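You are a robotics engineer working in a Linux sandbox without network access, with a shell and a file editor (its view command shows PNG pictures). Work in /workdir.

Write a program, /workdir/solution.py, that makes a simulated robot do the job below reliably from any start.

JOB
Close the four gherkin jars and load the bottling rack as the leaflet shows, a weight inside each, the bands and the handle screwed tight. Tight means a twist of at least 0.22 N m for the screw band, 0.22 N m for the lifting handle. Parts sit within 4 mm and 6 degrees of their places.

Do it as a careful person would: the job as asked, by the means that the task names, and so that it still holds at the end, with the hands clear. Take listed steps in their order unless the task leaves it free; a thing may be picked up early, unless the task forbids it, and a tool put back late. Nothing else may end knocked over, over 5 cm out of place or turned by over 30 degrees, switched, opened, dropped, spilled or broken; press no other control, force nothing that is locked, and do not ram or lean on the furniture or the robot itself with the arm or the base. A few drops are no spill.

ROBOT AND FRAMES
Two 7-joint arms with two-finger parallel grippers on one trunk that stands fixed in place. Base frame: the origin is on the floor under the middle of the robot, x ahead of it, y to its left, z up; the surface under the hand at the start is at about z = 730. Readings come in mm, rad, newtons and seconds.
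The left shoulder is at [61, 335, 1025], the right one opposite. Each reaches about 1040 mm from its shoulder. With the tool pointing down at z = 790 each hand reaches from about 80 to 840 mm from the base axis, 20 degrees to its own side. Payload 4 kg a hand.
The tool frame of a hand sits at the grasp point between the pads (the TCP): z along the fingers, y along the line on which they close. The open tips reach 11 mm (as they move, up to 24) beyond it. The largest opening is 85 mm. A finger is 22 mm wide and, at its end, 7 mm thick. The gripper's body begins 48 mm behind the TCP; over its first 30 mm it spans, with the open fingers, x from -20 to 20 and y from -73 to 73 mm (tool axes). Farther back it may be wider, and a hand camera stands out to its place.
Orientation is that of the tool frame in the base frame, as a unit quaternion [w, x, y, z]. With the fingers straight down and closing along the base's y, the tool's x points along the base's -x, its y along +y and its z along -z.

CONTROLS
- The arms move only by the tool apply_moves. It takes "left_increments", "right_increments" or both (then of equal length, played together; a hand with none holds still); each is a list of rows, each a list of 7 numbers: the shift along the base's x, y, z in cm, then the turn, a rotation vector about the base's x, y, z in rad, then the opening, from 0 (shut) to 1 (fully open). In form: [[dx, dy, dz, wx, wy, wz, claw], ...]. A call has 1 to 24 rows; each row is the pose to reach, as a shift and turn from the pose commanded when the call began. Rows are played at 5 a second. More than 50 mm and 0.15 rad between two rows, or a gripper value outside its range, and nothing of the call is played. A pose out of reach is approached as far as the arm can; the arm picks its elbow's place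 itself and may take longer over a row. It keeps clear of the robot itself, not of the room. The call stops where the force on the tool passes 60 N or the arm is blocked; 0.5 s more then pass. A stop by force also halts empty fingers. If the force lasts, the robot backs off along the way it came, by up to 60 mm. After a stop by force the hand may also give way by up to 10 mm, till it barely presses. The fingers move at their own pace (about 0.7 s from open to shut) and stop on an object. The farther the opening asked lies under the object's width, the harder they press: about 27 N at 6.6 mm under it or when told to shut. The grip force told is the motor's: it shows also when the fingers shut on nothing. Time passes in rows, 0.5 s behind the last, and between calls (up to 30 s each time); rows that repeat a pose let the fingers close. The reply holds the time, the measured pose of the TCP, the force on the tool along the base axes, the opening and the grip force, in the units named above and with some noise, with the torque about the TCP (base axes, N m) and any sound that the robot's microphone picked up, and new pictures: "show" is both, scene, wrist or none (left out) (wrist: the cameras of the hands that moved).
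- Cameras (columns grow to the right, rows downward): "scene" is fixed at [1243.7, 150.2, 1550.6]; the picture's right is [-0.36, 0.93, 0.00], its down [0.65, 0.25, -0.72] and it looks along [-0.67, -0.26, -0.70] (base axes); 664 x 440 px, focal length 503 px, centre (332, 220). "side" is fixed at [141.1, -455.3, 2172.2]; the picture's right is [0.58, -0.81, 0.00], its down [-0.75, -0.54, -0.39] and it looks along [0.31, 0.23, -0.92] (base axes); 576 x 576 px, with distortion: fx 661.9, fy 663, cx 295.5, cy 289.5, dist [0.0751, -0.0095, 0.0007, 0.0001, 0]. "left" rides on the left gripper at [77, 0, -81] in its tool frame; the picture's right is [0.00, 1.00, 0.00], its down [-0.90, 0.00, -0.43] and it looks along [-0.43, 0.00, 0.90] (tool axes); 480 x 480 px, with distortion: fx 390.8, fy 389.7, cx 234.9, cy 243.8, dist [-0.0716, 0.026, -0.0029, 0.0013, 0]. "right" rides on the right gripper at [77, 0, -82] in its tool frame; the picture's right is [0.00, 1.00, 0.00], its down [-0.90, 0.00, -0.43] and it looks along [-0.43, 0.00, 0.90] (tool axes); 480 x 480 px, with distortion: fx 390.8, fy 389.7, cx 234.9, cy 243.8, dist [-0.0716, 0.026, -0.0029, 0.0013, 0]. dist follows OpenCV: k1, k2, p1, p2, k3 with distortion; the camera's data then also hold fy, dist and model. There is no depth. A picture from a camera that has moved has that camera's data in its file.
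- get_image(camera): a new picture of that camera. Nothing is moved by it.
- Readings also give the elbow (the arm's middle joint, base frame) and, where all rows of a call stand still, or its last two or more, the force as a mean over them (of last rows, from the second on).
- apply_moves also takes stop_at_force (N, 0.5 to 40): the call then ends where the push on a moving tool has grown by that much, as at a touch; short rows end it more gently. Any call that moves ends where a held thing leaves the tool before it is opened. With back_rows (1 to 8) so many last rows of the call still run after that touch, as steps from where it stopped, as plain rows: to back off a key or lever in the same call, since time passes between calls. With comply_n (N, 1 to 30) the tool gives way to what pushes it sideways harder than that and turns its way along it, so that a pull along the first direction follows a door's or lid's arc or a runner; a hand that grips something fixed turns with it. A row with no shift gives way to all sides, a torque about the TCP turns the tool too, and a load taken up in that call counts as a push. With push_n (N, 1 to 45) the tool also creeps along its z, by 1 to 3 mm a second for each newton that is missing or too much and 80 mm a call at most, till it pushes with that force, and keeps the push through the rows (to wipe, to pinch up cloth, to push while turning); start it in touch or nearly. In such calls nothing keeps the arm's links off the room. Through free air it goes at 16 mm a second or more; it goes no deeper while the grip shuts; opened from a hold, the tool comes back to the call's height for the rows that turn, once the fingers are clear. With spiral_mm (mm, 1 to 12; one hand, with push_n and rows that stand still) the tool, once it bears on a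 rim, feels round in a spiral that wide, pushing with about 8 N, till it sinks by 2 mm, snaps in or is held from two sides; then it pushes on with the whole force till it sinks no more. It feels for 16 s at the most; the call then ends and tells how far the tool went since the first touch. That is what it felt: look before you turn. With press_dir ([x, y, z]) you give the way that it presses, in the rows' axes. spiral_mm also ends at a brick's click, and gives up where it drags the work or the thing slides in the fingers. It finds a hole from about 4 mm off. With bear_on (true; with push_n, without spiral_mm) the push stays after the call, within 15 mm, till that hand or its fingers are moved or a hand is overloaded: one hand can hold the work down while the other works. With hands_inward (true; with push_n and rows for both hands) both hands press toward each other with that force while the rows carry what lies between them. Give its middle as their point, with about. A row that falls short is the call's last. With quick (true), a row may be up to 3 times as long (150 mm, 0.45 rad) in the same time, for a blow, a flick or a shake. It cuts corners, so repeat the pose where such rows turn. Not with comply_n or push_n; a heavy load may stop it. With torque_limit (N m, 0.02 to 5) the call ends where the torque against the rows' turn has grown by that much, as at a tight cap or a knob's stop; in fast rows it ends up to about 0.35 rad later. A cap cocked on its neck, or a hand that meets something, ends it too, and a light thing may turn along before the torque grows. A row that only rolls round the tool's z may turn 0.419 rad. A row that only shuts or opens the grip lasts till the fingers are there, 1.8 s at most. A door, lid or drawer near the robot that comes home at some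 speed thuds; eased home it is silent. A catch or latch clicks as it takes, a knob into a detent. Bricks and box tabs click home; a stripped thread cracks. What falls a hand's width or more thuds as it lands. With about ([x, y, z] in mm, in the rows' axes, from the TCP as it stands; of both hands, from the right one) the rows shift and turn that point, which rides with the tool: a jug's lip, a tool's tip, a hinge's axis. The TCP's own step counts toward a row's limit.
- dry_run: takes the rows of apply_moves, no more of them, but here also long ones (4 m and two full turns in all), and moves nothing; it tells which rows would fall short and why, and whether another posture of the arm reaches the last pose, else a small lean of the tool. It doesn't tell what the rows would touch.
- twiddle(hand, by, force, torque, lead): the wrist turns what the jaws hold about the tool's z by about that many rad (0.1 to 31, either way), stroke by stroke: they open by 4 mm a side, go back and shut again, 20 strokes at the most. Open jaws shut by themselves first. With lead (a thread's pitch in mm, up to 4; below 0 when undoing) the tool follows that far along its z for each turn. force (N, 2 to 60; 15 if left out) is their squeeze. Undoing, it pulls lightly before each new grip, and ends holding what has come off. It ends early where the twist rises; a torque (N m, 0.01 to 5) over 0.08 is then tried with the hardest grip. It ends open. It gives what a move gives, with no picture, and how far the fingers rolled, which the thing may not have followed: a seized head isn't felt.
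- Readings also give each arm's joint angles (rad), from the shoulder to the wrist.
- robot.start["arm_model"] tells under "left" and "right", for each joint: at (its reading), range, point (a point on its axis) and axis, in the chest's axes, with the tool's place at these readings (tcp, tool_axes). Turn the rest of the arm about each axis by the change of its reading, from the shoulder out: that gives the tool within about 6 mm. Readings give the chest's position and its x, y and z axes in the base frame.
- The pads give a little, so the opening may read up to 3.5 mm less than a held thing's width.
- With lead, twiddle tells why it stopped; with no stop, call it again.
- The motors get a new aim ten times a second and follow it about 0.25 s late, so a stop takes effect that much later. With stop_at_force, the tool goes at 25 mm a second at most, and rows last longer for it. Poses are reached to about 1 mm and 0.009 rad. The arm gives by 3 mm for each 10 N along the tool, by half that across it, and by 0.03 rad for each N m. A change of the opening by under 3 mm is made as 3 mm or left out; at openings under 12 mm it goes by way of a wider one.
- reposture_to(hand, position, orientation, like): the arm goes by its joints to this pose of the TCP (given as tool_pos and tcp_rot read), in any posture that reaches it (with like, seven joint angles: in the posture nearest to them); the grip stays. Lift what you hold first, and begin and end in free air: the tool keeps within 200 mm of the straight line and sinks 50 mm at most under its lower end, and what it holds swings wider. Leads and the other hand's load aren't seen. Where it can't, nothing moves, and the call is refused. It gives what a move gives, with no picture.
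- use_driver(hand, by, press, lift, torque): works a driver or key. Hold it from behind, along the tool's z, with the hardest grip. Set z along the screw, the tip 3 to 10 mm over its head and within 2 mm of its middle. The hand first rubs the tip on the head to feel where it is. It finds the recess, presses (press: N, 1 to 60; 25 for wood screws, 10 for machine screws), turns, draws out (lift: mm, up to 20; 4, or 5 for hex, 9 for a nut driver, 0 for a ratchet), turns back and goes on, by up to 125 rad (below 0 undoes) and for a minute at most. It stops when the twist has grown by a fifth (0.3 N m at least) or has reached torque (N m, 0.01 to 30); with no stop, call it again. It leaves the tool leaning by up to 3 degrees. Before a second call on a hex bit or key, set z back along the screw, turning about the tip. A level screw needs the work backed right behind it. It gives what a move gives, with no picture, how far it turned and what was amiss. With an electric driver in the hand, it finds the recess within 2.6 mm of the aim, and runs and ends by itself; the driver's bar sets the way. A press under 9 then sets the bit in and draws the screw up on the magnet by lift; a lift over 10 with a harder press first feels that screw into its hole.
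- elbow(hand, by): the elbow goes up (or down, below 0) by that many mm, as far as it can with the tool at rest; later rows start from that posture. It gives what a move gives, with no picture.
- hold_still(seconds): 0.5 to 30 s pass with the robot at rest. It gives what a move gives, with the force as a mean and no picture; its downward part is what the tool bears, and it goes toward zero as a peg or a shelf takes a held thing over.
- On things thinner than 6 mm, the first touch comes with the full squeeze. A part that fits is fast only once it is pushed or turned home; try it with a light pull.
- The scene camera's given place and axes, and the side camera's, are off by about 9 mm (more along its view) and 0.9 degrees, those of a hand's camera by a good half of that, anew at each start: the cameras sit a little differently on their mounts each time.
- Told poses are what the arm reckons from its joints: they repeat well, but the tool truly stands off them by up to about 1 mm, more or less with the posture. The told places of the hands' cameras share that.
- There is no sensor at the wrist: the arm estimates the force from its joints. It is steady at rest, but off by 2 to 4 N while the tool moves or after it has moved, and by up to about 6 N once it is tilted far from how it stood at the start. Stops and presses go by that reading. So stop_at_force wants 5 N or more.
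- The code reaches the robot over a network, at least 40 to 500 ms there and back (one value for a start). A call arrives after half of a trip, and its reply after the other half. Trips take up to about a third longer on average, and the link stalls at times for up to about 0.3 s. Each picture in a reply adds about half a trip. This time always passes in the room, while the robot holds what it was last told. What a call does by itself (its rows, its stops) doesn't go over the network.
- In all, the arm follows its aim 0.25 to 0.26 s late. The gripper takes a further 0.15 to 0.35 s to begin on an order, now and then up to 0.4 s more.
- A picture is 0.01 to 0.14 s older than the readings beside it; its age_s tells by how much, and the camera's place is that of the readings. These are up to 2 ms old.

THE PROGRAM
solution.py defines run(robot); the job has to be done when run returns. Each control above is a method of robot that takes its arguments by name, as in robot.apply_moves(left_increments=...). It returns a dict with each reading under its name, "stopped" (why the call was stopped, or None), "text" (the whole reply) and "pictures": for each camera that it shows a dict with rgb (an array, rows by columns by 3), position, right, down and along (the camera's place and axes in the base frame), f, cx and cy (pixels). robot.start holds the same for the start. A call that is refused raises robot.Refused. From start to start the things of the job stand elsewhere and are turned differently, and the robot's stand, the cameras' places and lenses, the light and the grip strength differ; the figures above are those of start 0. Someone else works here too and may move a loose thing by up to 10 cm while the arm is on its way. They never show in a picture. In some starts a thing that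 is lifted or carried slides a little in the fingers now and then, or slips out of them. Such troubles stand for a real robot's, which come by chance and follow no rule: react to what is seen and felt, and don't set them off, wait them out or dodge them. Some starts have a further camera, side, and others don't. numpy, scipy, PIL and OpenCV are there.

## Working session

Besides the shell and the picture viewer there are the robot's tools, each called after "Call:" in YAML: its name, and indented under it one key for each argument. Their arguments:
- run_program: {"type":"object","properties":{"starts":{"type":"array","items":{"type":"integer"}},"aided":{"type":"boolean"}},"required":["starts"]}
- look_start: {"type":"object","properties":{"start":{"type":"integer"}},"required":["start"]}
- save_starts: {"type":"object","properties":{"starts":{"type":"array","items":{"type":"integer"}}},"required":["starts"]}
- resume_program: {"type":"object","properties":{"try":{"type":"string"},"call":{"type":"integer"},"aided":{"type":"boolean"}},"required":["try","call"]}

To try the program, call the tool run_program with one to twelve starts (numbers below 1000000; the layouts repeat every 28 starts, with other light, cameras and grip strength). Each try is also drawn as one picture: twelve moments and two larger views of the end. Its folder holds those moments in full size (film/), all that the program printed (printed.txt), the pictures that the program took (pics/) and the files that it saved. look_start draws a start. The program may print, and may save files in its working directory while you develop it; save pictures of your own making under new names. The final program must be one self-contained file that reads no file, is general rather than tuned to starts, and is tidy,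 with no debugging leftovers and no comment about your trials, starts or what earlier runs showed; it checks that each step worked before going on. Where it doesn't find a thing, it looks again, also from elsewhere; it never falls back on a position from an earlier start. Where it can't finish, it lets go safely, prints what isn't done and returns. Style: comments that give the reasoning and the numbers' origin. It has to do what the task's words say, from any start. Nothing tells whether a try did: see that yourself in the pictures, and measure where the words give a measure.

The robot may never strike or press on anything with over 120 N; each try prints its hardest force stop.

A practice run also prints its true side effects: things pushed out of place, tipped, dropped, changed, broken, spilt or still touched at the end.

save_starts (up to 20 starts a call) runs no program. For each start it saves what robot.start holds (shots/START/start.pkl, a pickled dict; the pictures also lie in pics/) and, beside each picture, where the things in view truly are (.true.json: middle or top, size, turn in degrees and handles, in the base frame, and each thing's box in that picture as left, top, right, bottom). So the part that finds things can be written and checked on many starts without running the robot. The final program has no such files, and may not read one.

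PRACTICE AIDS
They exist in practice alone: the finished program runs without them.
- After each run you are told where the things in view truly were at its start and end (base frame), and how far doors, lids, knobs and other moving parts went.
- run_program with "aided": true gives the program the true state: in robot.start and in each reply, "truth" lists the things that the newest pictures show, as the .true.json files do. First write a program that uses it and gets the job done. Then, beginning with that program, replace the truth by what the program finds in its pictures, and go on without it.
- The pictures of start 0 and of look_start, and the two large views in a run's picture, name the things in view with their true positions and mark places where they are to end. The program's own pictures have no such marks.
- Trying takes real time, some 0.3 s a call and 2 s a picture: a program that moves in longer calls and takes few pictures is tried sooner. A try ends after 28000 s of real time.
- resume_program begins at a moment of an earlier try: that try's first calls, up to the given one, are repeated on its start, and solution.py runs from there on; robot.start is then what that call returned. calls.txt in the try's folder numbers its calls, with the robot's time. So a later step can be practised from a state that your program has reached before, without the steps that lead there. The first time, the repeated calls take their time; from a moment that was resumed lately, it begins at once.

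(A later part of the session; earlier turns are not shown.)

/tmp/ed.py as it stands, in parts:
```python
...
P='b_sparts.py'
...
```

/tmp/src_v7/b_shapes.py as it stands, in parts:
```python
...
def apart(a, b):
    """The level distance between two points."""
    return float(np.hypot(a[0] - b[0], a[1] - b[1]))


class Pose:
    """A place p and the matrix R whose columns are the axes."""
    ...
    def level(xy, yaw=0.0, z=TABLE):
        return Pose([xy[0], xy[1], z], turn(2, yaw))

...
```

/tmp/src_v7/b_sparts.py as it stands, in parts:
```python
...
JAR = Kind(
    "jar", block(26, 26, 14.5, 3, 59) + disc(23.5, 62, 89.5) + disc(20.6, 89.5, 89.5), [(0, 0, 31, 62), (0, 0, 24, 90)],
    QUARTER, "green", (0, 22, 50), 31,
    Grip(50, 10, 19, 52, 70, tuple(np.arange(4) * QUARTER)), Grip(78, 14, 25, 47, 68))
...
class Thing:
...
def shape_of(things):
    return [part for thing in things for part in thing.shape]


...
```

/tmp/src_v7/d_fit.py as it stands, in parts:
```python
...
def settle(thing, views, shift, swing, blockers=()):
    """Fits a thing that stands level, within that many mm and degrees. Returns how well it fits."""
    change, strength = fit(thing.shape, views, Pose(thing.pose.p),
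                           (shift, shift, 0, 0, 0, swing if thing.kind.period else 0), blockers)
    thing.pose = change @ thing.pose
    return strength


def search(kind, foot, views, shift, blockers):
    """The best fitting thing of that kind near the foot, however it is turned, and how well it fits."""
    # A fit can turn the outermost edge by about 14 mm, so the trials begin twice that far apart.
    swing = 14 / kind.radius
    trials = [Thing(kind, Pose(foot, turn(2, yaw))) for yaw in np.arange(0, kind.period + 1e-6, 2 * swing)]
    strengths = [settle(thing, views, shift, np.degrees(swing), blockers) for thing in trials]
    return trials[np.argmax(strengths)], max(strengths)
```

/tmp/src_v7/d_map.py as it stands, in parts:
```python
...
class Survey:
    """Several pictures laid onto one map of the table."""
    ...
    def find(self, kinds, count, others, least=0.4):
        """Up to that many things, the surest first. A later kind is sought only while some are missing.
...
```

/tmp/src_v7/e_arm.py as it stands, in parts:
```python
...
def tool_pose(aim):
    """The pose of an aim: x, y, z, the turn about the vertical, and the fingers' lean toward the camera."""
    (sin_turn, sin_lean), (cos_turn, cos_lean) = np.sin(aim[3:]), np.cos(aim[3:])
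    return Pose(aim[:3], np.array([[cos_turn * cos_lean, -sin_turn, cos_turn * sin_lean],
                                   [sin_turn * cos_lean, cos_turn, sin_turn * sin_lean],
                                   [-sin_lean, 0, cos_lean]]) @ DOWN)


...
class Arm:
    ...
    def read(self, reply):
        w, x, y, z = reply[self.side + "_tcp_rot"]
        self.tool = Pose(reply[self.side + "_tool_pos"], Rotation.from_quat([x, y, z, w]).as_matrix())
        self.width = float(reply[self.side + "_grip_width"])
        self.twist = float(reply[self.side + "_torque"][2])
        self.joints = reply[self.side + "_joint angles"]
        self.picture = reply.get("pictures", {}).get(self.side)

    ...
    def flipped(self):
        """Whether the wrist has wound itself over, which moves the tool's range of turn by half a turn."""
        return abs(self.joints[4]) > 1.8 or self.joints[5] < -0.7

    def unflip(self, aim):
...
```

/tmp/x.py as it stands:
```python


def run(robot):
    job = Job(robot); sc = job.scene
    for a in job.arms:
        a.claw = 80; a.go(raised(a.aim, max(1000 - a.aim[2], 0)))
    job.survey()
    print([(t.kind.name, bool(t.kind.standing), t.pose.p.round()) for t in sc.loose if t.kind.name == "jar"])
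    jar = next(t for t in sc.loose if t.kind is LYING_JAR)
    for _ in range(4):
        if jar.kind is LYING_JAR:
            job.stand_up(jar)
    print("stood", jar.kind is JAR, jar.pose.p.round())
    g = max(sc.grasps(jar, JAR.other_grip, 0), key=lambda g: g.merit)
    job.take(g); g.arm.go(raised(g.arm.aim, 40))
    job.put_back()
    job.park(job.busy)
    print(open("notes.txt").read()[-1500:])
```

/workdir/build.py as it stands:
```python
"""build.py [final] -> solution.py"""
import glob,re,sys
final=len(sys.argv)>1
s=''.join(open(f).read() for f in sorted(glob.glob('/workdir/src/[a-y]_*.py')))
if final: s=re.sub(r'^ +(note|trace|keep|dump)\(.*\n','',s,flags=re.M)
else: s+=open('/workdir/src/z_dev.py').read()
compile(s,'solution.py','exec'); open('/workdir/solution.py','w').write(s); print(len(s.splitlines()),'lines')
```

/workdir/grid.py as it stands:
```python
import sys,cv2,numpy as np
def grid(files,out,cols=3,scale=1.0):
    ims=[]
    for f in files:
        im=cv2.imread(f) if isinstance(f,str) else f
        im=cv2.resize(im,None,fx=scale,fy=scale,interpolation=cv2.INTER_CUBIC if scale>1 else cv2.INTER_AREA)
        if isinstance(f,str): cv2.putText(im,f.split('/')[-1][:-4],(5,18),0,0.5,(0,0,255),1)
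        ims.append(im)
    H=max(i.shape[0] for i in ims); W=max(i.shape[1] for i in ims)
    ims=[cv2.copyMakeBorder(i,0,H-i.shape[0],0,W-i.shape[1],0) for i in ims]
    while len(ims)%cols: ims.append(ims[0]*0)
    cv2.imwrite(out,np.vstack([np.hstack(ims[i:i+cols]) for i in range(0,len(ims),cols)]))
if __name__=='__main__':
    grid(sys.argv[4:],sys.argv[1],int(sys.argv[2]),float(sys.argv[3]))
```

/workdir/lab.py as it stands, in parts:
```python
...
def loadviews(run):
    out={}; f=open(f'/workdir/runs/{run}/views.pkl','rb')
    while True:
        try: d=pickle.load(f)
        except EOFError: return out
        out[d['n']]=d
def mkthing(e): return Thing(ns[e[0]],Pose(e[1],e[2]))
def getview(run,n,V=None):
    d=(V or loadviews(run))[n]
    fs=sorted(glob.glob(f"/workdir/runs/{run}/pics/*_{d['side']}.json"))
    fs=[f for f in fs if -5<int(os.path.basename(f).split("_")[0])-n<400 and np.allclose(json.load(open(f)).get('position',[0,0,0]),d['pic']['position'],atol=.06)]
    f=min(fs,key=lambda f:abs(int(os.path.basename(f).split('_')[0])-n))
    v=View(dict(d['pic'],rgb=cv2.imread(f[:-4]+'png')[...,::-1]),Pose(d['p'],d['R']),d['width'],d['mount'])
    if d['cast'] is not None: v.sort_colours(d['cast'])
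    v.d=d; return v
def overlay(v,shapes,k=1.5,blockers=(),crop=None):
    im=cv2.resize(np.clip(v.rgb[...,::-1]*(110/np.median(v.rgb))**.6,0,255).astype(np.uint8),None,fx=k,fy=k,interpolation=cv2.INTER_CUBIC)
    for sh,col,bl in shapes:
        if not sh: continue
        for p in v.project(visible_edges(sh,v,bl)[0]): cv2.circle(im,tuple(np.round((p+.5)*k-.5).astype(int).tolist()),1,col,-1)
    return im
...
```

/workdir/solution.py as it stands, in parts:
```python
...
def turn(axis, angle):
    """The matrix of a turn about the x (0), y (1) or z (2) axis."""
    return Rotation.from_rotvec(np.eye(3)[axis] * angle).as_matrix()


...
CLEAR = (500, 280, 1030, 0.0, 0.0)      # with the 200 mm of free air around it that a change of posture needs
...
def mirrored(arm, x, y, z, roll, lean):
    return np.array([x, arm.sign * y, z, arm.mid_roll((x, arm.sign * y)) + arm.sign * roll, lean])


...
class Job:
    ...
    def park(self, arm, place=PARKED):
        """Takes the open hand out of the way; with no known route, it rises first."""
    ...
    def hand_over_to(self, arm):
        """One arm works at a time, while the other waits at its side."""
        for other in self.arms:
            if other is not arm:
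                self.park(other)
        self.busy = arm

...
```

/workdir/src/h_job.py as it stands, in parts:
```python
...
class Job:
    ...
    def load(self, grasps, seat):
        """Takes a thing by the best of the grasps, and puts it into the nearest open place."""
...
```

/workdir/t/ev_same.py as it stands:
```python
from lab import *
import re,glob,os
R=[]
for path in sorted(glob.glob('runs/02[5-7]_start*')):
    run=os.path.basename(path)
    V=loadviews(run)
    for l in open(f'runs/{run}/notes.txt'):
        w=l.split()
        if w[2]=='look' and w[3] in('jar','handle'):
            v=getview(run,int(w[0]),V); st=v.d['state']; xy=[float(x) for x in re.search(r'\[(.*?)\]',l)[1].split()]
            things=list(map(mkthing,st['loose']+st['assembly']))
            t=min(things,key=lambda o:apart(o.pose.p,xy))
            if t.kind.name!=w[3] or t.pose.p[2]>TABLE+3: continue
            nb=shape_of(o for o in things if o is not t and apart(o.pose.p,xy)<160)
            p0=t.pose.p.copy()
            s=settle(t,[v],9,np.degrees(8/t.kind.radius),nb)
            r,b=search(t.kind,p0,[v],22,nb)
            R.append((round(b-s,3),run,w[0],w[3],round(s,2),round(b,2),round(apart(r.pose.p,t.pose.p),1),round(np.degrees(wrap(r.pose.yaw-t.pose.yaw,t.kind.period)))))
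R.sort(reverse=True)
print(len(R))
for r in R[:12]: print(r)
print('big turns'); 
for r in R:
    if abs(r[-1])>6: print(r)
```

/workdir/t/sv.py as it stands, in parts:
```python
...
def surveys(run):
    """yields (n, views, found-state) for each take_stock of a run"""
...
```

Call:
save_starts:
  starts: [3020,3021,3022,3023,3024,3025,3026,3027,3028,3029,3030,3031,3032,3033,3034,3035,3036,3037,3038,3039]

```text
shots/3020: start.pkl, pics/000_scene.true.json, pics/000_right.true.json, pics/000_left.true.json, pics/000_side.true.json
shots/3021: start.pkl, pics/000_scene.true.json, pics/000_right.true.json, pics/000_left.true.json, pics/000_side.true.json
shots/3022: start.pkl, pics/000_scene.true.json, pics/000_right.true.json, pics/000_left.true.json, pics/000_side.true.json
shots/3023: start.pkl, pics/000_scene.true.json, pics/000_right.true.json, pics/000_left.true.json, pics/000_side.true.json
shots/3024: start.pkl, pics/000_scene.true.json, pics/000_right.true.json, pics/000_left.true.json, pics/000_side.true.json
shots/3025: start.pkl, pics/000_scene.true.json, pics/000_right.true.json, pics/000_left.true.json, pics/000_side.true.json
shots/3026: start.pkl, pics/000_scene.true.json, pics/000_right.true.json, pics/000_left.true.json, pics/000_side.true.json
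shots/3027: start.pkl, pics/000_scene.true.json, pics/000_right.true.json, pics/000_left.true.json, pics/000_side.true.json
shots/3028: start.pkl, pics/000_scene.true.json, pics/000_right.true.json, pics/000_left.true.json, pics/000_side.true.json
shots/3029: start.pkl, pics/000_scene.true.json, pics/000_right.true.json, pics/000_left.true.json, pics/000_side.true.json
shots/3030: start.pkl, pics/000_scene.true.json, pics/000_right.true.json, pics/000_left.true.json, pics/000_side.true.json
shots/3031: start.pkl, pics/000_scene.true.json, pics/000_right.true.json, pics/000_left.true.json, pics/000_side.true.json
shots/3032: start.pkl, pics/000_scene.true.json, pics/000_right.true.json, pics/000_left.true.json, pics/000_side.true.json
shots/3033: start.pkl, pics/000_scene.true.json, pics/000_right.true.json, pics/000_left.true.json, pics/000_side.true.json
shots/3034: start.pkl, pics/000_scene.true.json, pics/000_right.true.json, pics/000_left.true.json, pics/000_side.true.json
shots/3035: start.pkl, pics/000_scene.true.json, pics/000_right.true.json, pics/000_left.true.json, pics/000_side.true.json
shots/3036: start.pkl, pics/000_scene.true.json, pics/000_right.true.json, pics/000_left.true.json, pics/000_side.true.json
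shots/3037: start.pkl, pics/000_scene.true.json, pics/000_right.true.json, pics/000_left.true.json, pics/000_side.true.json
shots/3038: start.pkl, pics/000_scene.true.json, pics/000_right.true.json, pics/000_left.true.json, pics/000_side.true.json
shots/3039: start.pkl, pics/000_scene.true.json, pics/000_right.true.json, pics/000_left.true.json, pics/000_side.true.json
```

Call:
save_starts:
  starts: [3040,3041,3042,3043,3044,3045,3046,3047,3048,3049,3050,3051,3052,3053,3054,3055,6,34,62,90]

```text
shots/3040: start.pkl, pics/000_scene.true.json, pics/000_right.true.json, pics/000_left.true.json, pics/000_side.true.json
shots/3041: start.pkl, pics/000_scene.true.json, pics/000_right.true.json, pics/000_left.true.json, pics/000_side.true.json
shots/3042: start.pkl, pics/000_scene.true.json, pics/000_right.true.json, pics/000_left.true.json, pics/000_side.true.json
shots/3043: start.pkl, pics/000_scene.true.json, pics/000_right.true.json, pics/000_left.true.json, pics/000_side.true.json
shots/3044: start.pkl, pics/000_scene.true.json, pics/000_right.true.json, pics/000_left.true.json, pics/000_side.true.json
shots/3045: start.pkl, pics/000_scene.true.json, pics/000_right.true.json, pics/000_left.true.json, pics/000_side.true.json
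shots/3046: start.pkl, pics/000_scene.true.json, pics/000_right.true.json, pics/000_left.true.json, pics/000_side.true.json
shots/3047: start.pkl, pics/000_scene.true.json, pics/000_right.true.json, pics/000_left.true.json, pics/000_side.true.json
shots/3048: start.pkl, pics/000_scene.true.json, pics/000_right.true.json, pics/000_left.true.json, pics/000_side.true.json
shots/3049: start.pkl, pics/000_scene.true.json, pics/000_right.true.json, pics/000_left.true.json, pics/000_side.true.json
shots/3050: start.pkl, pics/000_scene.true.json, pics/000_right.true.json, pics/000_left.true.json, pics/000_side.true.json
shots/3051: start.pkl, pics/000_scene.true.json, pics/000_right.true.json, pics/000_left.true.json, pics/000_side.true.json
shots/3052: start.pkl, pics/000_scene.true.json, pics/000_right.true.json, pics/000_left.true.json, pics/000_side.true.json
shots/3053: start.pkl, pics/000_scene.true.json, pics/000_right.true.json, pics/000_left.true.json, pics/000_side.true.json
shots/3054: start.pkl, pics/000_scene.true.json, pics/000_right.true.json, pics/000_left.true.json, pics/000_side.true.json
shots/3055: start.pkl, pics/000_scene.true.json, pics/000_right.true.json, pics/000_left.true.json, pics/000_side.true.json
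shots/6: start.pkl, pics/000_scene.true.json, pics/000_right.true.json, pics/000_left.true.json, pics/000_side.true.json
shots/34: start.pkl, pics/000_scene.true.json, pics/000_right.true.json, pics/000_left.true.json, pics/000_side.true.json
shots/62: start.pkl, pics/000_scene.true.json, pics/000_right.true.json, pics/000_left.true.json, pics/000_side.true.json
shots/90: start.pkl, pics/000_scene.true.json, pics/000_right.true.json, pics/000_left.true.json, pics/000_side.true.json
```

```bash
cd /workdir; cat > t/starts.py <<'E'
import pickle,glob,numpy as np
rows=[]
for p in sorted(glob.glob('shots/*/start.pkl'),key=lambda p:int(p.split('/')[1])):
    s=pickle.load(open(p,'rb')); n=int(p.split('/')[1])
    rows.append((n,s))
print(len(rows))
for side in ('left','right'):
    Q=np.array([s[side+'_joint angles'] for _,s in rows]); P=np.array([s[side+'_tool_pos'] for _,s in rows]); R=np.array([s[side+'_tcp_rot'] for _,s in rows])
    print(side,'q min',Q.min(0),'max',Q.max(0)); print('  p',P.min(0),P.max(0),'rot',R.min(0),R.max(0))
    for (n,s),q,p in zip(rows,Q,P):
        if q[1]<0.1 or abs(q[2])>1.7 or abs(q[4])>1.2 or q[5]<0.5 or q[6]<0: print('   ',n,n%28,q,p)
C=np.array([s['chest position'] for _,s in rows]); print('chest',C.min(0),C.max(0))
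A=np.array([np.ravel(s['chest axes']) for _,s in rows]); print('axes',A.min(0),A.max(0))
for side in ('left','right'):
    S=np.array([s['arm_model'][side]['point'][1] for _,s in rows]); print('shoulder',S.min(0),S.max(0))
    F=np.array([s['pictures'][side]['f'] for _,s in rows]); print('f',F.min(),F.max())
E
python3 t/starts.py
```

```text
88
left q min [-0.827 -0.852 -1.59   1.251 -0.653  1.222 -2.786] max [2.442 0.859 1.464 1.686 0.846 1.742 2.805]
  p [413.6  78.2 975.4] [ 564.6  457.4 1082.7] rot [-0.002 -0.004  1.    -0.001] [0.002 0.002 1.    0.001]
    2 2 [ 0.113  0.326  0.583  1.485 -0.182  1.384 -2.663] [ 475.3  457.4 1053.3]
    7 7 [ 2.358 -0.789  1.398  1.566  0.782  1.696  2.236] [ 464.4  282.  1060. ]
    8 8 [ 0.63   0.517  1.192  1.539 -0.485  1.414 -2.546] [ 498.5  380.  1026.4]
    17 17 [ 0.559  0.41   1.084  1.426 -0.36   1.518 -2.634] [ 488.5  393.6 1080.2]
    24 24 [ 1.025  0.449  1.415  1.639 -0.449  1.44  -2.704] [ 452.5  301.2 1048.5]
    62 6 [ 0.473  0.66   1.168  1.456 -0.607  1.421 -2.436] [538.2 415.5 993.6]
    90 6 [ 2.138 -0.759  1.325  1.684  0.735  1.656  2.316] [ 430.4  332.1 1055.7]
    2022 6 [ 2.442 -0.75   1.459  1.468  0.756  1.721  2.26 ] [ 476.5  260.3 1079.5]
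    3003 7 [ 0.483  0.422  0.836  1.44  -0.314  1.415 -2.786] [ 513.4  356.6 1046.9]
    3013 17 [ 0.543  0.709  1.19   1.403 -0.653  1.457 -2.513] [559.2 373.7 991.6]
    3018 22 [ 2.424 -0.852  1.464  1.641  0.846  1.604  2.164] [ 475.3  263.7 1012.9]
    3020 24 [ 0.41   0.466  1.091  1.431 -0.414  1.491 -2.475] [ 491.4  450.1 1060.8]
    3026 2 [ 0.503  0.574  1.068  1.581 -0.517  1.297 -2.499] [513.8 401.4 977. ]
    3030 6 [ 2.429 -0.777  1.417  1.48   0.778  1.742  2.238] [ 474.2  265.8 1078.3]
    3031 7 [ 2.128 -0.75   1.326  1.686  0.728  1.649  2.327] [ 429.4  333.2 1056.1]
    3032 8 [ 0.384  0.38   0.775  1.62  -0.278  1.255 -2.7  ] [ 484.4  398.6 1004.9]
    3039 15 [ 0.681  0.592  1.162  1.543 -0.548  1.37  -2.613] [520.  336.9 995.9]
    3041 17 [ 0.744  0.471  1.386  1.602 -0.468  1.459 -2.466] [ 459.2  395.1 1049.6]
    3048 24 [ 0.449  0.613  1.143  1.581 -0.569  1.321 -2.37 ] [508.2 438.6 975.4]
    3054 2 [ 0.169  0.267  0.557  1.609 -0.145  1.306 -2.731] [ 455.   431.4 1037.6]
right q min [-0.716  0.276 -1.433  1.239 -0.677  1.264 -2.71 ] max [0.761 0.709 1.253 1.581 0.667 1.555 2.606]
  p [ 372.5 -372.4  975.3] [ 551.5  -10.8 1084.7] rot [-0.002 -0.002  1.    -0.001] [0.002 0.002 1.    0.002]
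    25 25 [ 0.632  0.709  1.253  1.501 -0.677  1.421 -2.491] [ 540.9 -357.1  980.1]
    3021 25 [ 0.511  0.429  0.925  1.491 -0.346  1.391 -2.71 ] [ 504.6 -372.4 1037.9]
chest [-2.0000e-01 -2.0000e-01  1.0246e+03] [2.000e-01 2.000e-01 1.025e+03]
axes [1. 0. 0. 0. 1. 0. 0. 0. 1.] [1. 0. 0. 0. 1. 0. 0. 0. 1.]
shoulder [ 56.  325.9   0. ] [ 64.6 335.4   0. ]
f 390.8 390.8
shoulder [  56.5 -335.4    0. ] [  63.7 -333.9    0. ]
f 390.8 390.8
```

```bash
cd /workdir; python3 - <<'E'
p='src/e_arm.py'; s=open(p).read()
s=s.replace('''        """Whether the wrist has wound itself over, which moves the tool's range of turn by half a turn."""
        return abs(self.joints[4]) > 1.8 or self.joints[5] < -0.7
''','''        """Whether the shoulder or the wrist is wound over by half a turn, which leaves a joint close to its stop."""
        return self.joints[1] < 0 or abs(self.joints[4]) > 1.8 or self.joints[5] < -0.7
''')
open(p,'w').write(s)
E
cat t/exp.sh; python3 build.py; cat >> solution.py <<'E'

def run(robot):
    job = Job(robot); arm = job.arms[0]
    job.hand_over_to(arm); job.park(arm)
    print("before", arm.joints, arm.flipped)
    job.park(arm, CLEAR); print("clear", arm.joints)
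    aim = mirrored(arm, *CLEAR)
    x, y, z, w = Rotation.from_matrix(tool_pose(aim).R).as_quat().tolist()
    try:
        r = robot.reposture_to(hand="left", position=aim[:3].tolist(), orientation=[w, x, y, z], like=[0, 0.35, 0, 1.5, 0, 1.3, 0])
        print(r["left_joint angles"], r["left_tool_pos"], r["time_s"], r["stopped"], [l for l in r["text"].split("\n") if not l.startswith(("left_", "right_", "chest", "time"))])
    except robot.Refused as e:
        print("refused", e)
E
```

```text
#!/bin/bash
# exp.sh file : solution = library + the run() in file
cd /workdir; python3 build.py >/dev/null; cat $1 >> solution.py
1788 lines
```

Call:
run_program:
  starts: [2022,90]

```text
start 2022: the program ran to its end; ended at 23 s after 6 calls; force stops 0; side effects: none; picture: runs/035_start2022/film.png
truly, at the start (base frame, mm): bottling rack middle [629.0, 1.0, 799.0], turned -166.0 degrees; square gherkin jar middle [557.0, 220.0, 775.0], turned -149.0 degrees; pickle weight middle [804.0, 168.0, 740.0], turned 73.0 degrees; glass lid middle [462.0, 260.0, 736.0], turned -179.0 degrees; square gherkin jar middle [700.0, 230.0, 775.0], turned -3.0 degrees; pickle weight middle [481.0, 345.0, 740.0], turned -8.0 degrees; glass lid middle [635.0, 355.0, 736.0], turned -91.0 degrees; square gherkin jar middle [821.0, 428.0, 775.0], turned 129.0 degrees; pickle weight middle [784.0, 326.0, 740.0], turned 76.0 degrees; glass lid middle [505.0, 420.0, 736.0], turned 151.0 degrees; square gherkin jar middle [720.0, 496.0, 775.0], turned -56.0 degrees; pickle weight middle [580.0, 483.0, 740.0], turned -69.0 degrees; glass lid middle [704.0, 350.0, 736.0], turned -175.0 degrees; hold-down ring middle [667.0, -520.0, 739.0], turned -43.0 degrees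; screw band middle [800.0, 66.0, 741.0], turned 102.0 degrees; screw band middle [495.0, -296.0, 741.0], turned -87.0 degrees
truly, at the end (base frame, mm): bottling rack middle [629.0, 1.0, 799.0], turned -166.0 degrees; square gherkin jar middle [557.0, 220.0, 775.0], turned -149.0 degrees; pickle weight middle [804.0, 168.0, 740.0], turned 73.0 degrees; glass lid middle [462.0, 260.0, 736.0], turned -179.0 degrees; square gherkin jar middle [700.0, 230.0, 775.0], turned -3.0 degrees; pickle weight middle [481.0, 345.0, 740.0], turned -8.0 degrees; glass lid middle [635.0, 355.0, 736.0], turned -91.0 degrees; square gherkin jar middle [821.0, 428.0, 775.0], turned 129.0 degrees; pickle weight middle [784.0, 326.0, 740.0], turned 76.0 degrees; glass lid middle [505.0, 420.0, 736.0], turned 151.0 degrees; square gherkin jar middle [720.0, 496.0, 775.0], turned -56.0 degrees; pickle weight middle [580.0, 483.0, 740.0], turned -69.0 degrees; glass lid middle [704.0, 350.0, 736.0], turned -175.0 degrees; hold-down ring middle [667.0, -520.0, 739.0], turned -43.0 degrees; screw band middle [800.0, 66.0, 741.0], turned 102.0 degrees; screw band middle [495.0, -296.0, 741.0], turned -87.0 degrees
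before [2.363, -0.52, 2.412, 1.566, 0.363, 1.199, -0.272] True
clear [2.632, -0.435, 2.279, 1.52, 0.332, 1.344, -0.255]
[0.07, 0.339, -0.058, 1.496, 0.021, 1.306, -0.005] [500.3, 280.3, 1030.2] 23.2 None []

start 90: the program ran to its end; ended at 22 s after 6 calls; force stops 0; side effects: none; picture: runs/035_start90/film.png
truly, at the start (base frame, mm): bottling rack middle [629.0, 1.0, 799.0], turned -166.0 degrees; square gherkin jar middle [557.0, 220.0, 775.0], turned -149.0 degrees; pickle weight middle [804.0, 168.0, 740.0], turned 73.0 degrees; glass lid middle [462.0, 260.0, 736.0], turned -179.0 degrees; square gherkin jar middle [700.0, 230.0, 775.0], turned -3.0 degrees; pickle weight middle [481.0, 345.0, 740.0], turned -8.0 degrees; glass lid middle [635.0, 355.0, 736.0], turned -91.0 degrees; square gherkin jar middle [821.0, 428.0, 775.0], turned 129.0 degrees; pickle weight middle [784.0, 326.0, 740.0], turned 76.0 degrees; glass lid middle [505.0, 420.0, 736.0], turned 151.0 degrees; square gherkin jar middle [720.0, 496.0, 775.0], turned -56.0 degrees; pickle weight middle [580.0, 483.0, 740.0], turned -69.0 degrees; glass lid middle [704.0, 350.0, 736.0], turned -175.0 degrees; hold-down ring middle [667.0, -520.0, 739.0], turned -43.0 degrees; screw band middle [800.0, 66.0, 741.0], turned 102.0 degrees; screw band middle [495.0, -296.0, 741.0], turned -87.0 degrees
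truly, at the end (base frame, mm): bottling rack middle [629.0, 1.0, 799.0], turned -166.0 degrees; square gherkin jar middle [557.0, 220.0, 775.0], turned -149.0 degrees; pickle weight middle [804.0, 168.0, 740.0], turned 73.0 degrees; glass lid middle [462.0, 260.0, 736.0], turned -179.0 degrees; square gherkin jar middle [700.0, 230.0, 775.0], turned -3.0 degrees; pickle weight middle [481.0, 345.0, 740.0], turned -8.0 degrees; glass lid middle [635.0, 355.0, 736.0], turned -91.0 degrees; square gherkin jar middle [821.0, 428.0, 775.0], turned 129.0 degrees; pickle weight middle [784.0, 326.0, 740.0], turned 76.0 degrees; glass lid middle [505.0, 420.0, 736.0], turned 151.0 degrees; square gherkin jar middle [720.0, 496.0, 775.0], turned -56.0 degrees; pickle weight middle [580.0, 483.0, 740.0], turned -69.0 degrees; glass lid middle [704.0, 350.0, 736.0], turned -175.0 degrees; hold-down ring middle [667.0, -520.0, 739.0], turned -43.0 degrees; screw band middle [800.0, 66.0, 741.0], turned 102.0 degrees; screw band middle [495.0, -296.0, 741.0], turned -87.0 degrees
before [2.358, -0.52, 2.402, 1.567, 0.37, 1.199, -0.279] True
clear [2.627, -0.438, 2.26, 1.522, 0.349, 1.346, -0.269]
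[0.087, 0.335, -0.031, 1.501, 0.012, 1.302, 0.0] [499.6, 280.0, 1030.2] 22.3 None []
```

```bash
cd /workdir; export PYTHONPATH=$PYTHONPATH:/workdir; python3 build.py; cat > t/ev_yaw.py <<'E'
from lab import *
ims=[]
for run,n,xy in (('030_start2022',34,(557,221)),('030_start2022',72,(557,221)),('027_start1029',118,(689,120)),('025_start1023',84,None)):
    v=getview(run,n); st=v.d['state']; things=list(map(mkthing,st['loose']+st['assembly']))
    t=min(things,key=lambda o:apart(o.pose.p,v.tool.p if xy is None else xy))
    nb=shape_of(o for o in things if o is not t and apart(o.pose.p,t.pose.p)<160)
    out=[]
    for yaw in range(0,90,6):
        x=Thing(JAR,Pose.level(t.pose.p,np.radians(yaw))); out.append(settle(x,[v],9,0,nb))
    print(run,n,'believed',round(np.degrees(t.pose.yaw)%90),np.round(out,2))
    r,b=search(JAR,t.pose.p,[v],22,nb); print('  search',round(np.degrees(r.pose.yaw)%90),round(b,3))
    ims.append(overlay(v,[(r.shape,(0,0,255),[])],1))
grid.grid(ims,'/tmp/g.png',4)
E
python3 t/ev_yaw.py; grep -h "look jar" runs/02[4-8]_*/notes.txt | sed -E 's/.*\] (-?[0-9.]+) lean.*/\1/' | python3 -c "
import sys,numpy as np
a=np.abs([float(x) for x in sys.stdin]); print(len(a),np.percentile(a,[50,80,90,95,99]),np.sort(a)[-12:])"
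```

```text
1788 lines
030_start2022 34 believed 67 [0.43 0.44 0.45 0.44 0.48 0.53 0.51 0.46 0.46 0.46 0.45 0.44 0.42 0.41
 0.42]
  search 39 0.48
030_start2022 72 believed 32 [0.44 0.44 0.46 0.45 0.51 0.56 0.54 0.5  0.48 0.46 0.45 0.44 0.44 0.44
 0.44]
  search 33 0.559
027_start1029 118 believed 24 [0.58 0.59 0.59 0.57 0.55 0.55 0.54 0.52 0.53 0.55 0.55 0.55 0.55 0.61
 0.63]
  search 84 0.633
025_start1023 84 believed 59 [0.41 0.41 0.41 0.4  0.39 0.4  0.42 0.43 0.43 0.43 0.44 0.45 0.41 0.42
 0.41]
  search 70 0.451
189 [1.1   2.54  3.9   5.28  9.656] [ 4.9  5.1  5.4  5.5  5.9  6.6  8.6  8.8  8.8  9.5 10.8 16.3]
```

View /tmp/g.png

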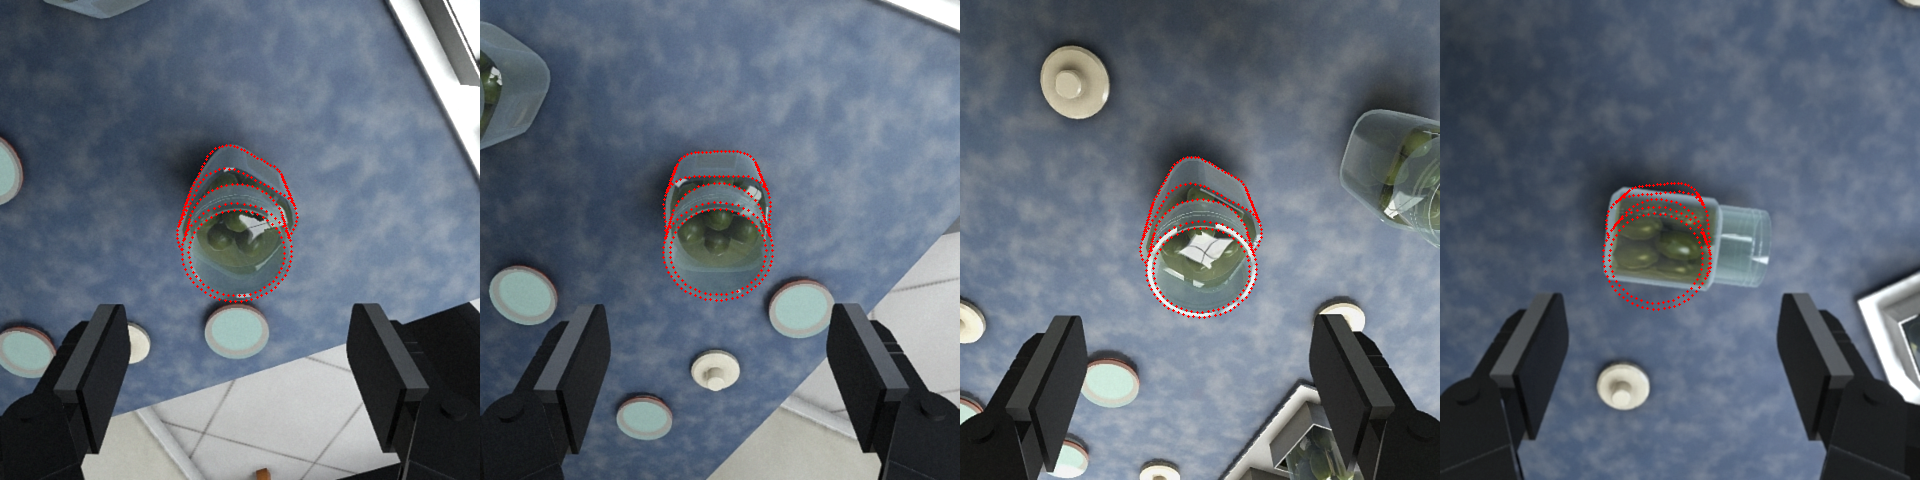

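```bash
cd /workdir; export PYTHONPATH=$PYTHONPATH:/workdir; python3 - <<'E'
p='src/d_fit.py'; s=open(p).read()
s=s.replace('''    return trials[np.argmax(strengths)], max(strengths)
''','''    best = trials[np.argmax(strengths)]
    # A jar's round corners tell its turn so faintly that it shows only once the place is known.
    return best, settle(best, views, 2, 45, blockers) if kind is JAR else max(strengths)
''')
open(p,'w').write(s)
E
python3 build.py; python3 t/ev_yaw.py | grep search; python3 t/ev_same.py | sed 's/np.float64//g' | head -20
cat > t/ev_syaw.py <<'E'
from sv import *
for run in ('030_start2022','027_start1029'):
    V=loadviews(run)
    for i,(n,mkv) in enumerate(surveys(run)):
        if i>1: break
        vs=mkv(); import pickle
        sc=pickle.load(open(f'runs/{run}/scene{i+1}.pkl','rb'))
        old=[mkthing(e) for e in sc['loose'] if e[0]=='JAR']
        others=[mkthing(e) for e in sc['assembly'][:1]+sc['loose'] if e[0] in('RACK','BAND','LID','WEIGHT')]
        f=Survey(vs).find([JAR],len(old),others)
        print(run,n,[(tuple(t.pose.p[:2].round().astype(int).tolist()),round(np.degrees(t.pose.yaw)%90),round(np.degrees(min(old,key=lambda o:apart(o.pose.p,t.pose.p)).pose.yaw)%90)) for t in f])
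E
cd t; PYTHONPATH=/workdir:/workdir/t; cd ..; PYTHONPATH=/workdir:/workdir/t python3 t/ev_syaw.py
```

```text
1790 lines
  search 33 0.524
  search 32 0.559
  search 84 0.635
  search 71 0.438
183
((0.055), '027_start1029', '118', 'jar', (0.58), (0.64), 0.3, -20)
((0.012), '026_start1009', '338', 'handle', (0.61), (0.63), 0.9, 0)
((0.011), '027_start1025', '40', 'handle', (0.61), (0.62), 0.1, 0)
((0.01), '025_start1016', '317', 'handle', (0.63), (0.64), 0.2, 0)
((0.008), '026_start1035', '302', 'handle', (0.61), (0.62), 0.3, 0)
((0.008), '025_start1019', '302', 'handle', (0.66), (0.67), 0.1, 0)
((0.008), '025_start1013', '305', 'handle', (0.54), (0.55), 0.1, 0)
((0.008), '025_start1008', '298', 'handle', (0.66), (0.67), 0.2, 0)
((0.006), '027_start1025', '319', 'handle', (0.67), (0.68), 0.1, 0)
((0.006), '026_start1012', '310', 'handle', (0.66), (0.66), 0.1, 0)
((0.006), '026_start1011', '327', 'handle', (0.59), (0.6), 0.4, 0)
((0.006), '026_start1010', '329', 'handle', (0.6), (0.6), 0.1, 0)
big turns
((0.055), '027_start1029', '118', 'jar', (0.58), (0.64), 0.3, -20)
((-0.003), '025_start1023', '84', 'jar', (0.44), (0.44), 1.5, 16)
((-0.026), '027_start1017', '86', 'jar', (0.23), (0.21), 9.5, 10)Traceback (most recent call last):
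  File "/workdir/t/ev_syaw.py", line 1, in <module>
    from sv import *
  File "/workdir/t/sv.py", line 1, in <module>
    from lab import *
  File "/workdir/lab.py", line 3, in <module>
    import numpy as np, cv2
ModuleNotFoundError: No module named 'cv2'
```

```bash
cd /workdir; export PYTHONPATH=$PYTHONPATH:/workdir; python3 t/ev_syaw.py; python3 t/fake.py 1 2 | grep -v "is tight"; cat runs/029_start2025/printed.txt | head -3; tail -75 runs/029_start2025/calls.txt | head -3; ls runs/029_start2025/pics/*.png | xargs -n1 basename | tail -32 | tr '\n' ' '
```

```text
030_start2022 24 [((720, 496), 34, 36), ((700, 230), 84, 86), ((821, 429), 41, 41), ((557, 221), 70, 67)]
030_start2022 53 [((821, 429), 35, 39), ((720, 496), 39, 38), ((700, 230), 82, 86), ((557, 221), 30, 32)]
027_start1029 24 [((635, 285), 7, 8), ((762, 29), 14, 14), ((689, 121), 83, 83), ((522, -15), 82, 86)]
027_start1029 86 [((661, -120), 87, 87), ((762, 29), 14, 17), ((692, 123), 61, 24), ((635, 284), 5, 6)]
1 ok 3s rows 3124 calls 373 [800. -82.] [570.   0.] jR0* hR0* jL0* RACKR24 RACKR12 RACKR12 RACKR0 jL24* wL35* hR0* hR50*
2 ok 3s rows 3048 calls 358 [660.  -1.] [560. -10.] bR0* RACKR12 RACKR0 wL35* lL35* bR24* hR0* hR50*
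Setback: the weight has slipped
The band is tight after 1.6 turns: 0.60 N m.
The band is tight after 1.7 turns: 0.69 N m.
372 957.3 s apply_moves
373 958.7 s apply_moves
374 961.4 s apply_moves
361_right.png 364_right.png 392_right.png 394_right.png 397_right.png 401_right.png 402_right.png 408_right.png 409_right.png 415_right.png 416_right.png 420_right.png 422_right.png 424_right.png 426_right.png 430_right.png 434_left.png 435_left.png 436_left.png 437_left.png 438_left.png 439_left.png 442_right.png 443_right.png 444_right.png 445_right.png 446_right.png 447_right.png 449_right.png 450_right.png 453_right.png 502_right.png 
```

```bash
cd /workdir; python3 - <<'E'
from PIL import Image
ns=['409','415','416','420','422','424','426','453']
W=Image.new('RGB',(1600,800))
for i,n in enumerate(ns): W.paste(Image.open(f'runs/029_start2025/pics/{n}_right.png').resize((400,400)),(400*(i%4),400*(i//4)))
W.save('/tmp/g.png')
E
cp /tmp/solution_v7.py /tmp/x.py; ls runs/029_start2025/pics/ | grep -c png
```

```text
125
```

View /tmp/g.png

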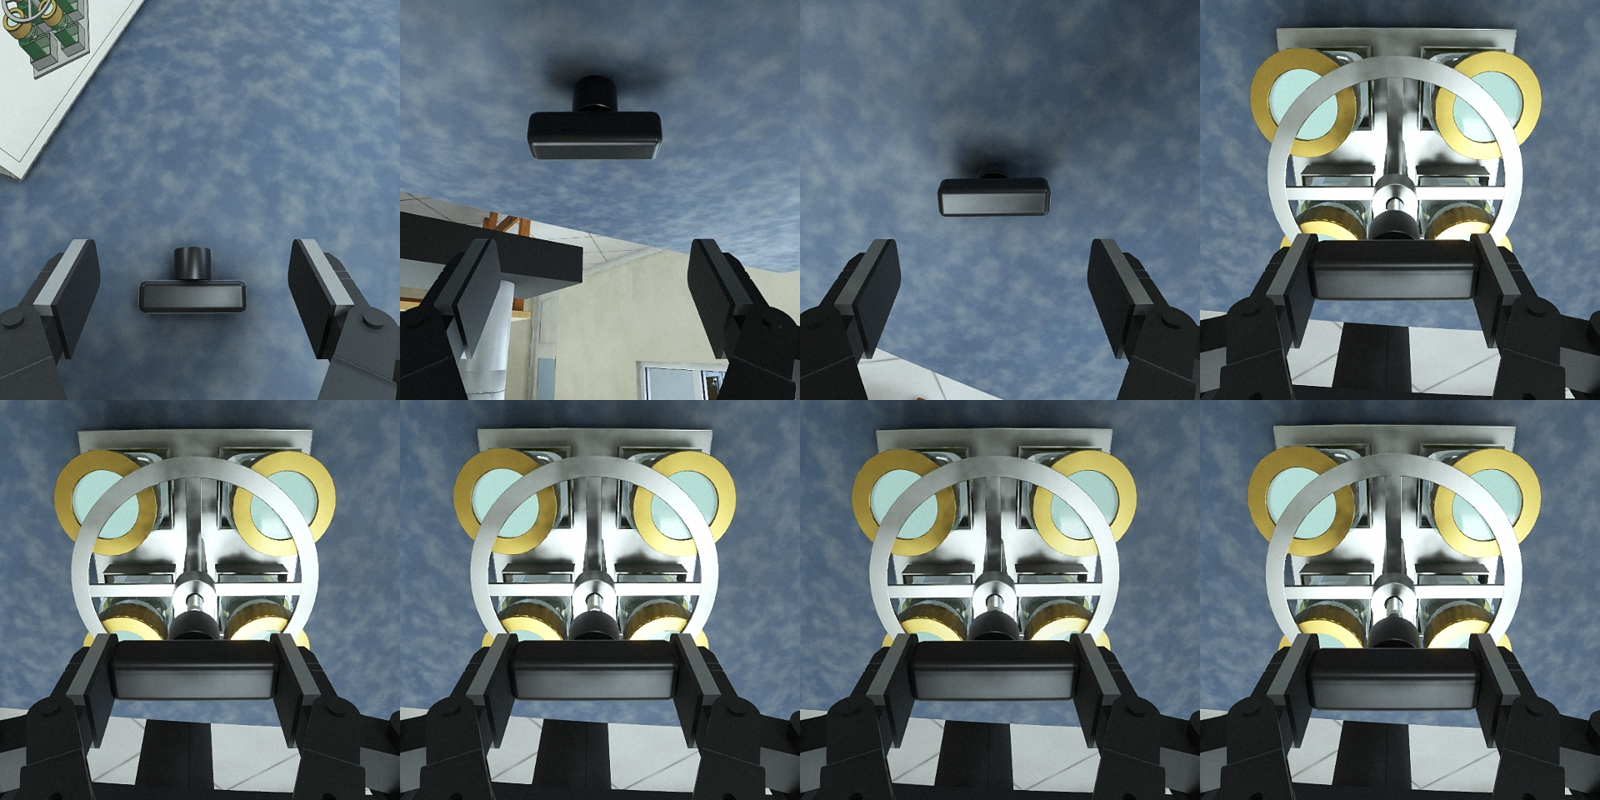

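```bash
cd /workdir; python3 build.py final && python3 t/lint.py; python3 build.py; rm -rf /tmp/src_v8; cp -r src /tmp/src_v8
```

```text
1736 lines
1790 lines
```

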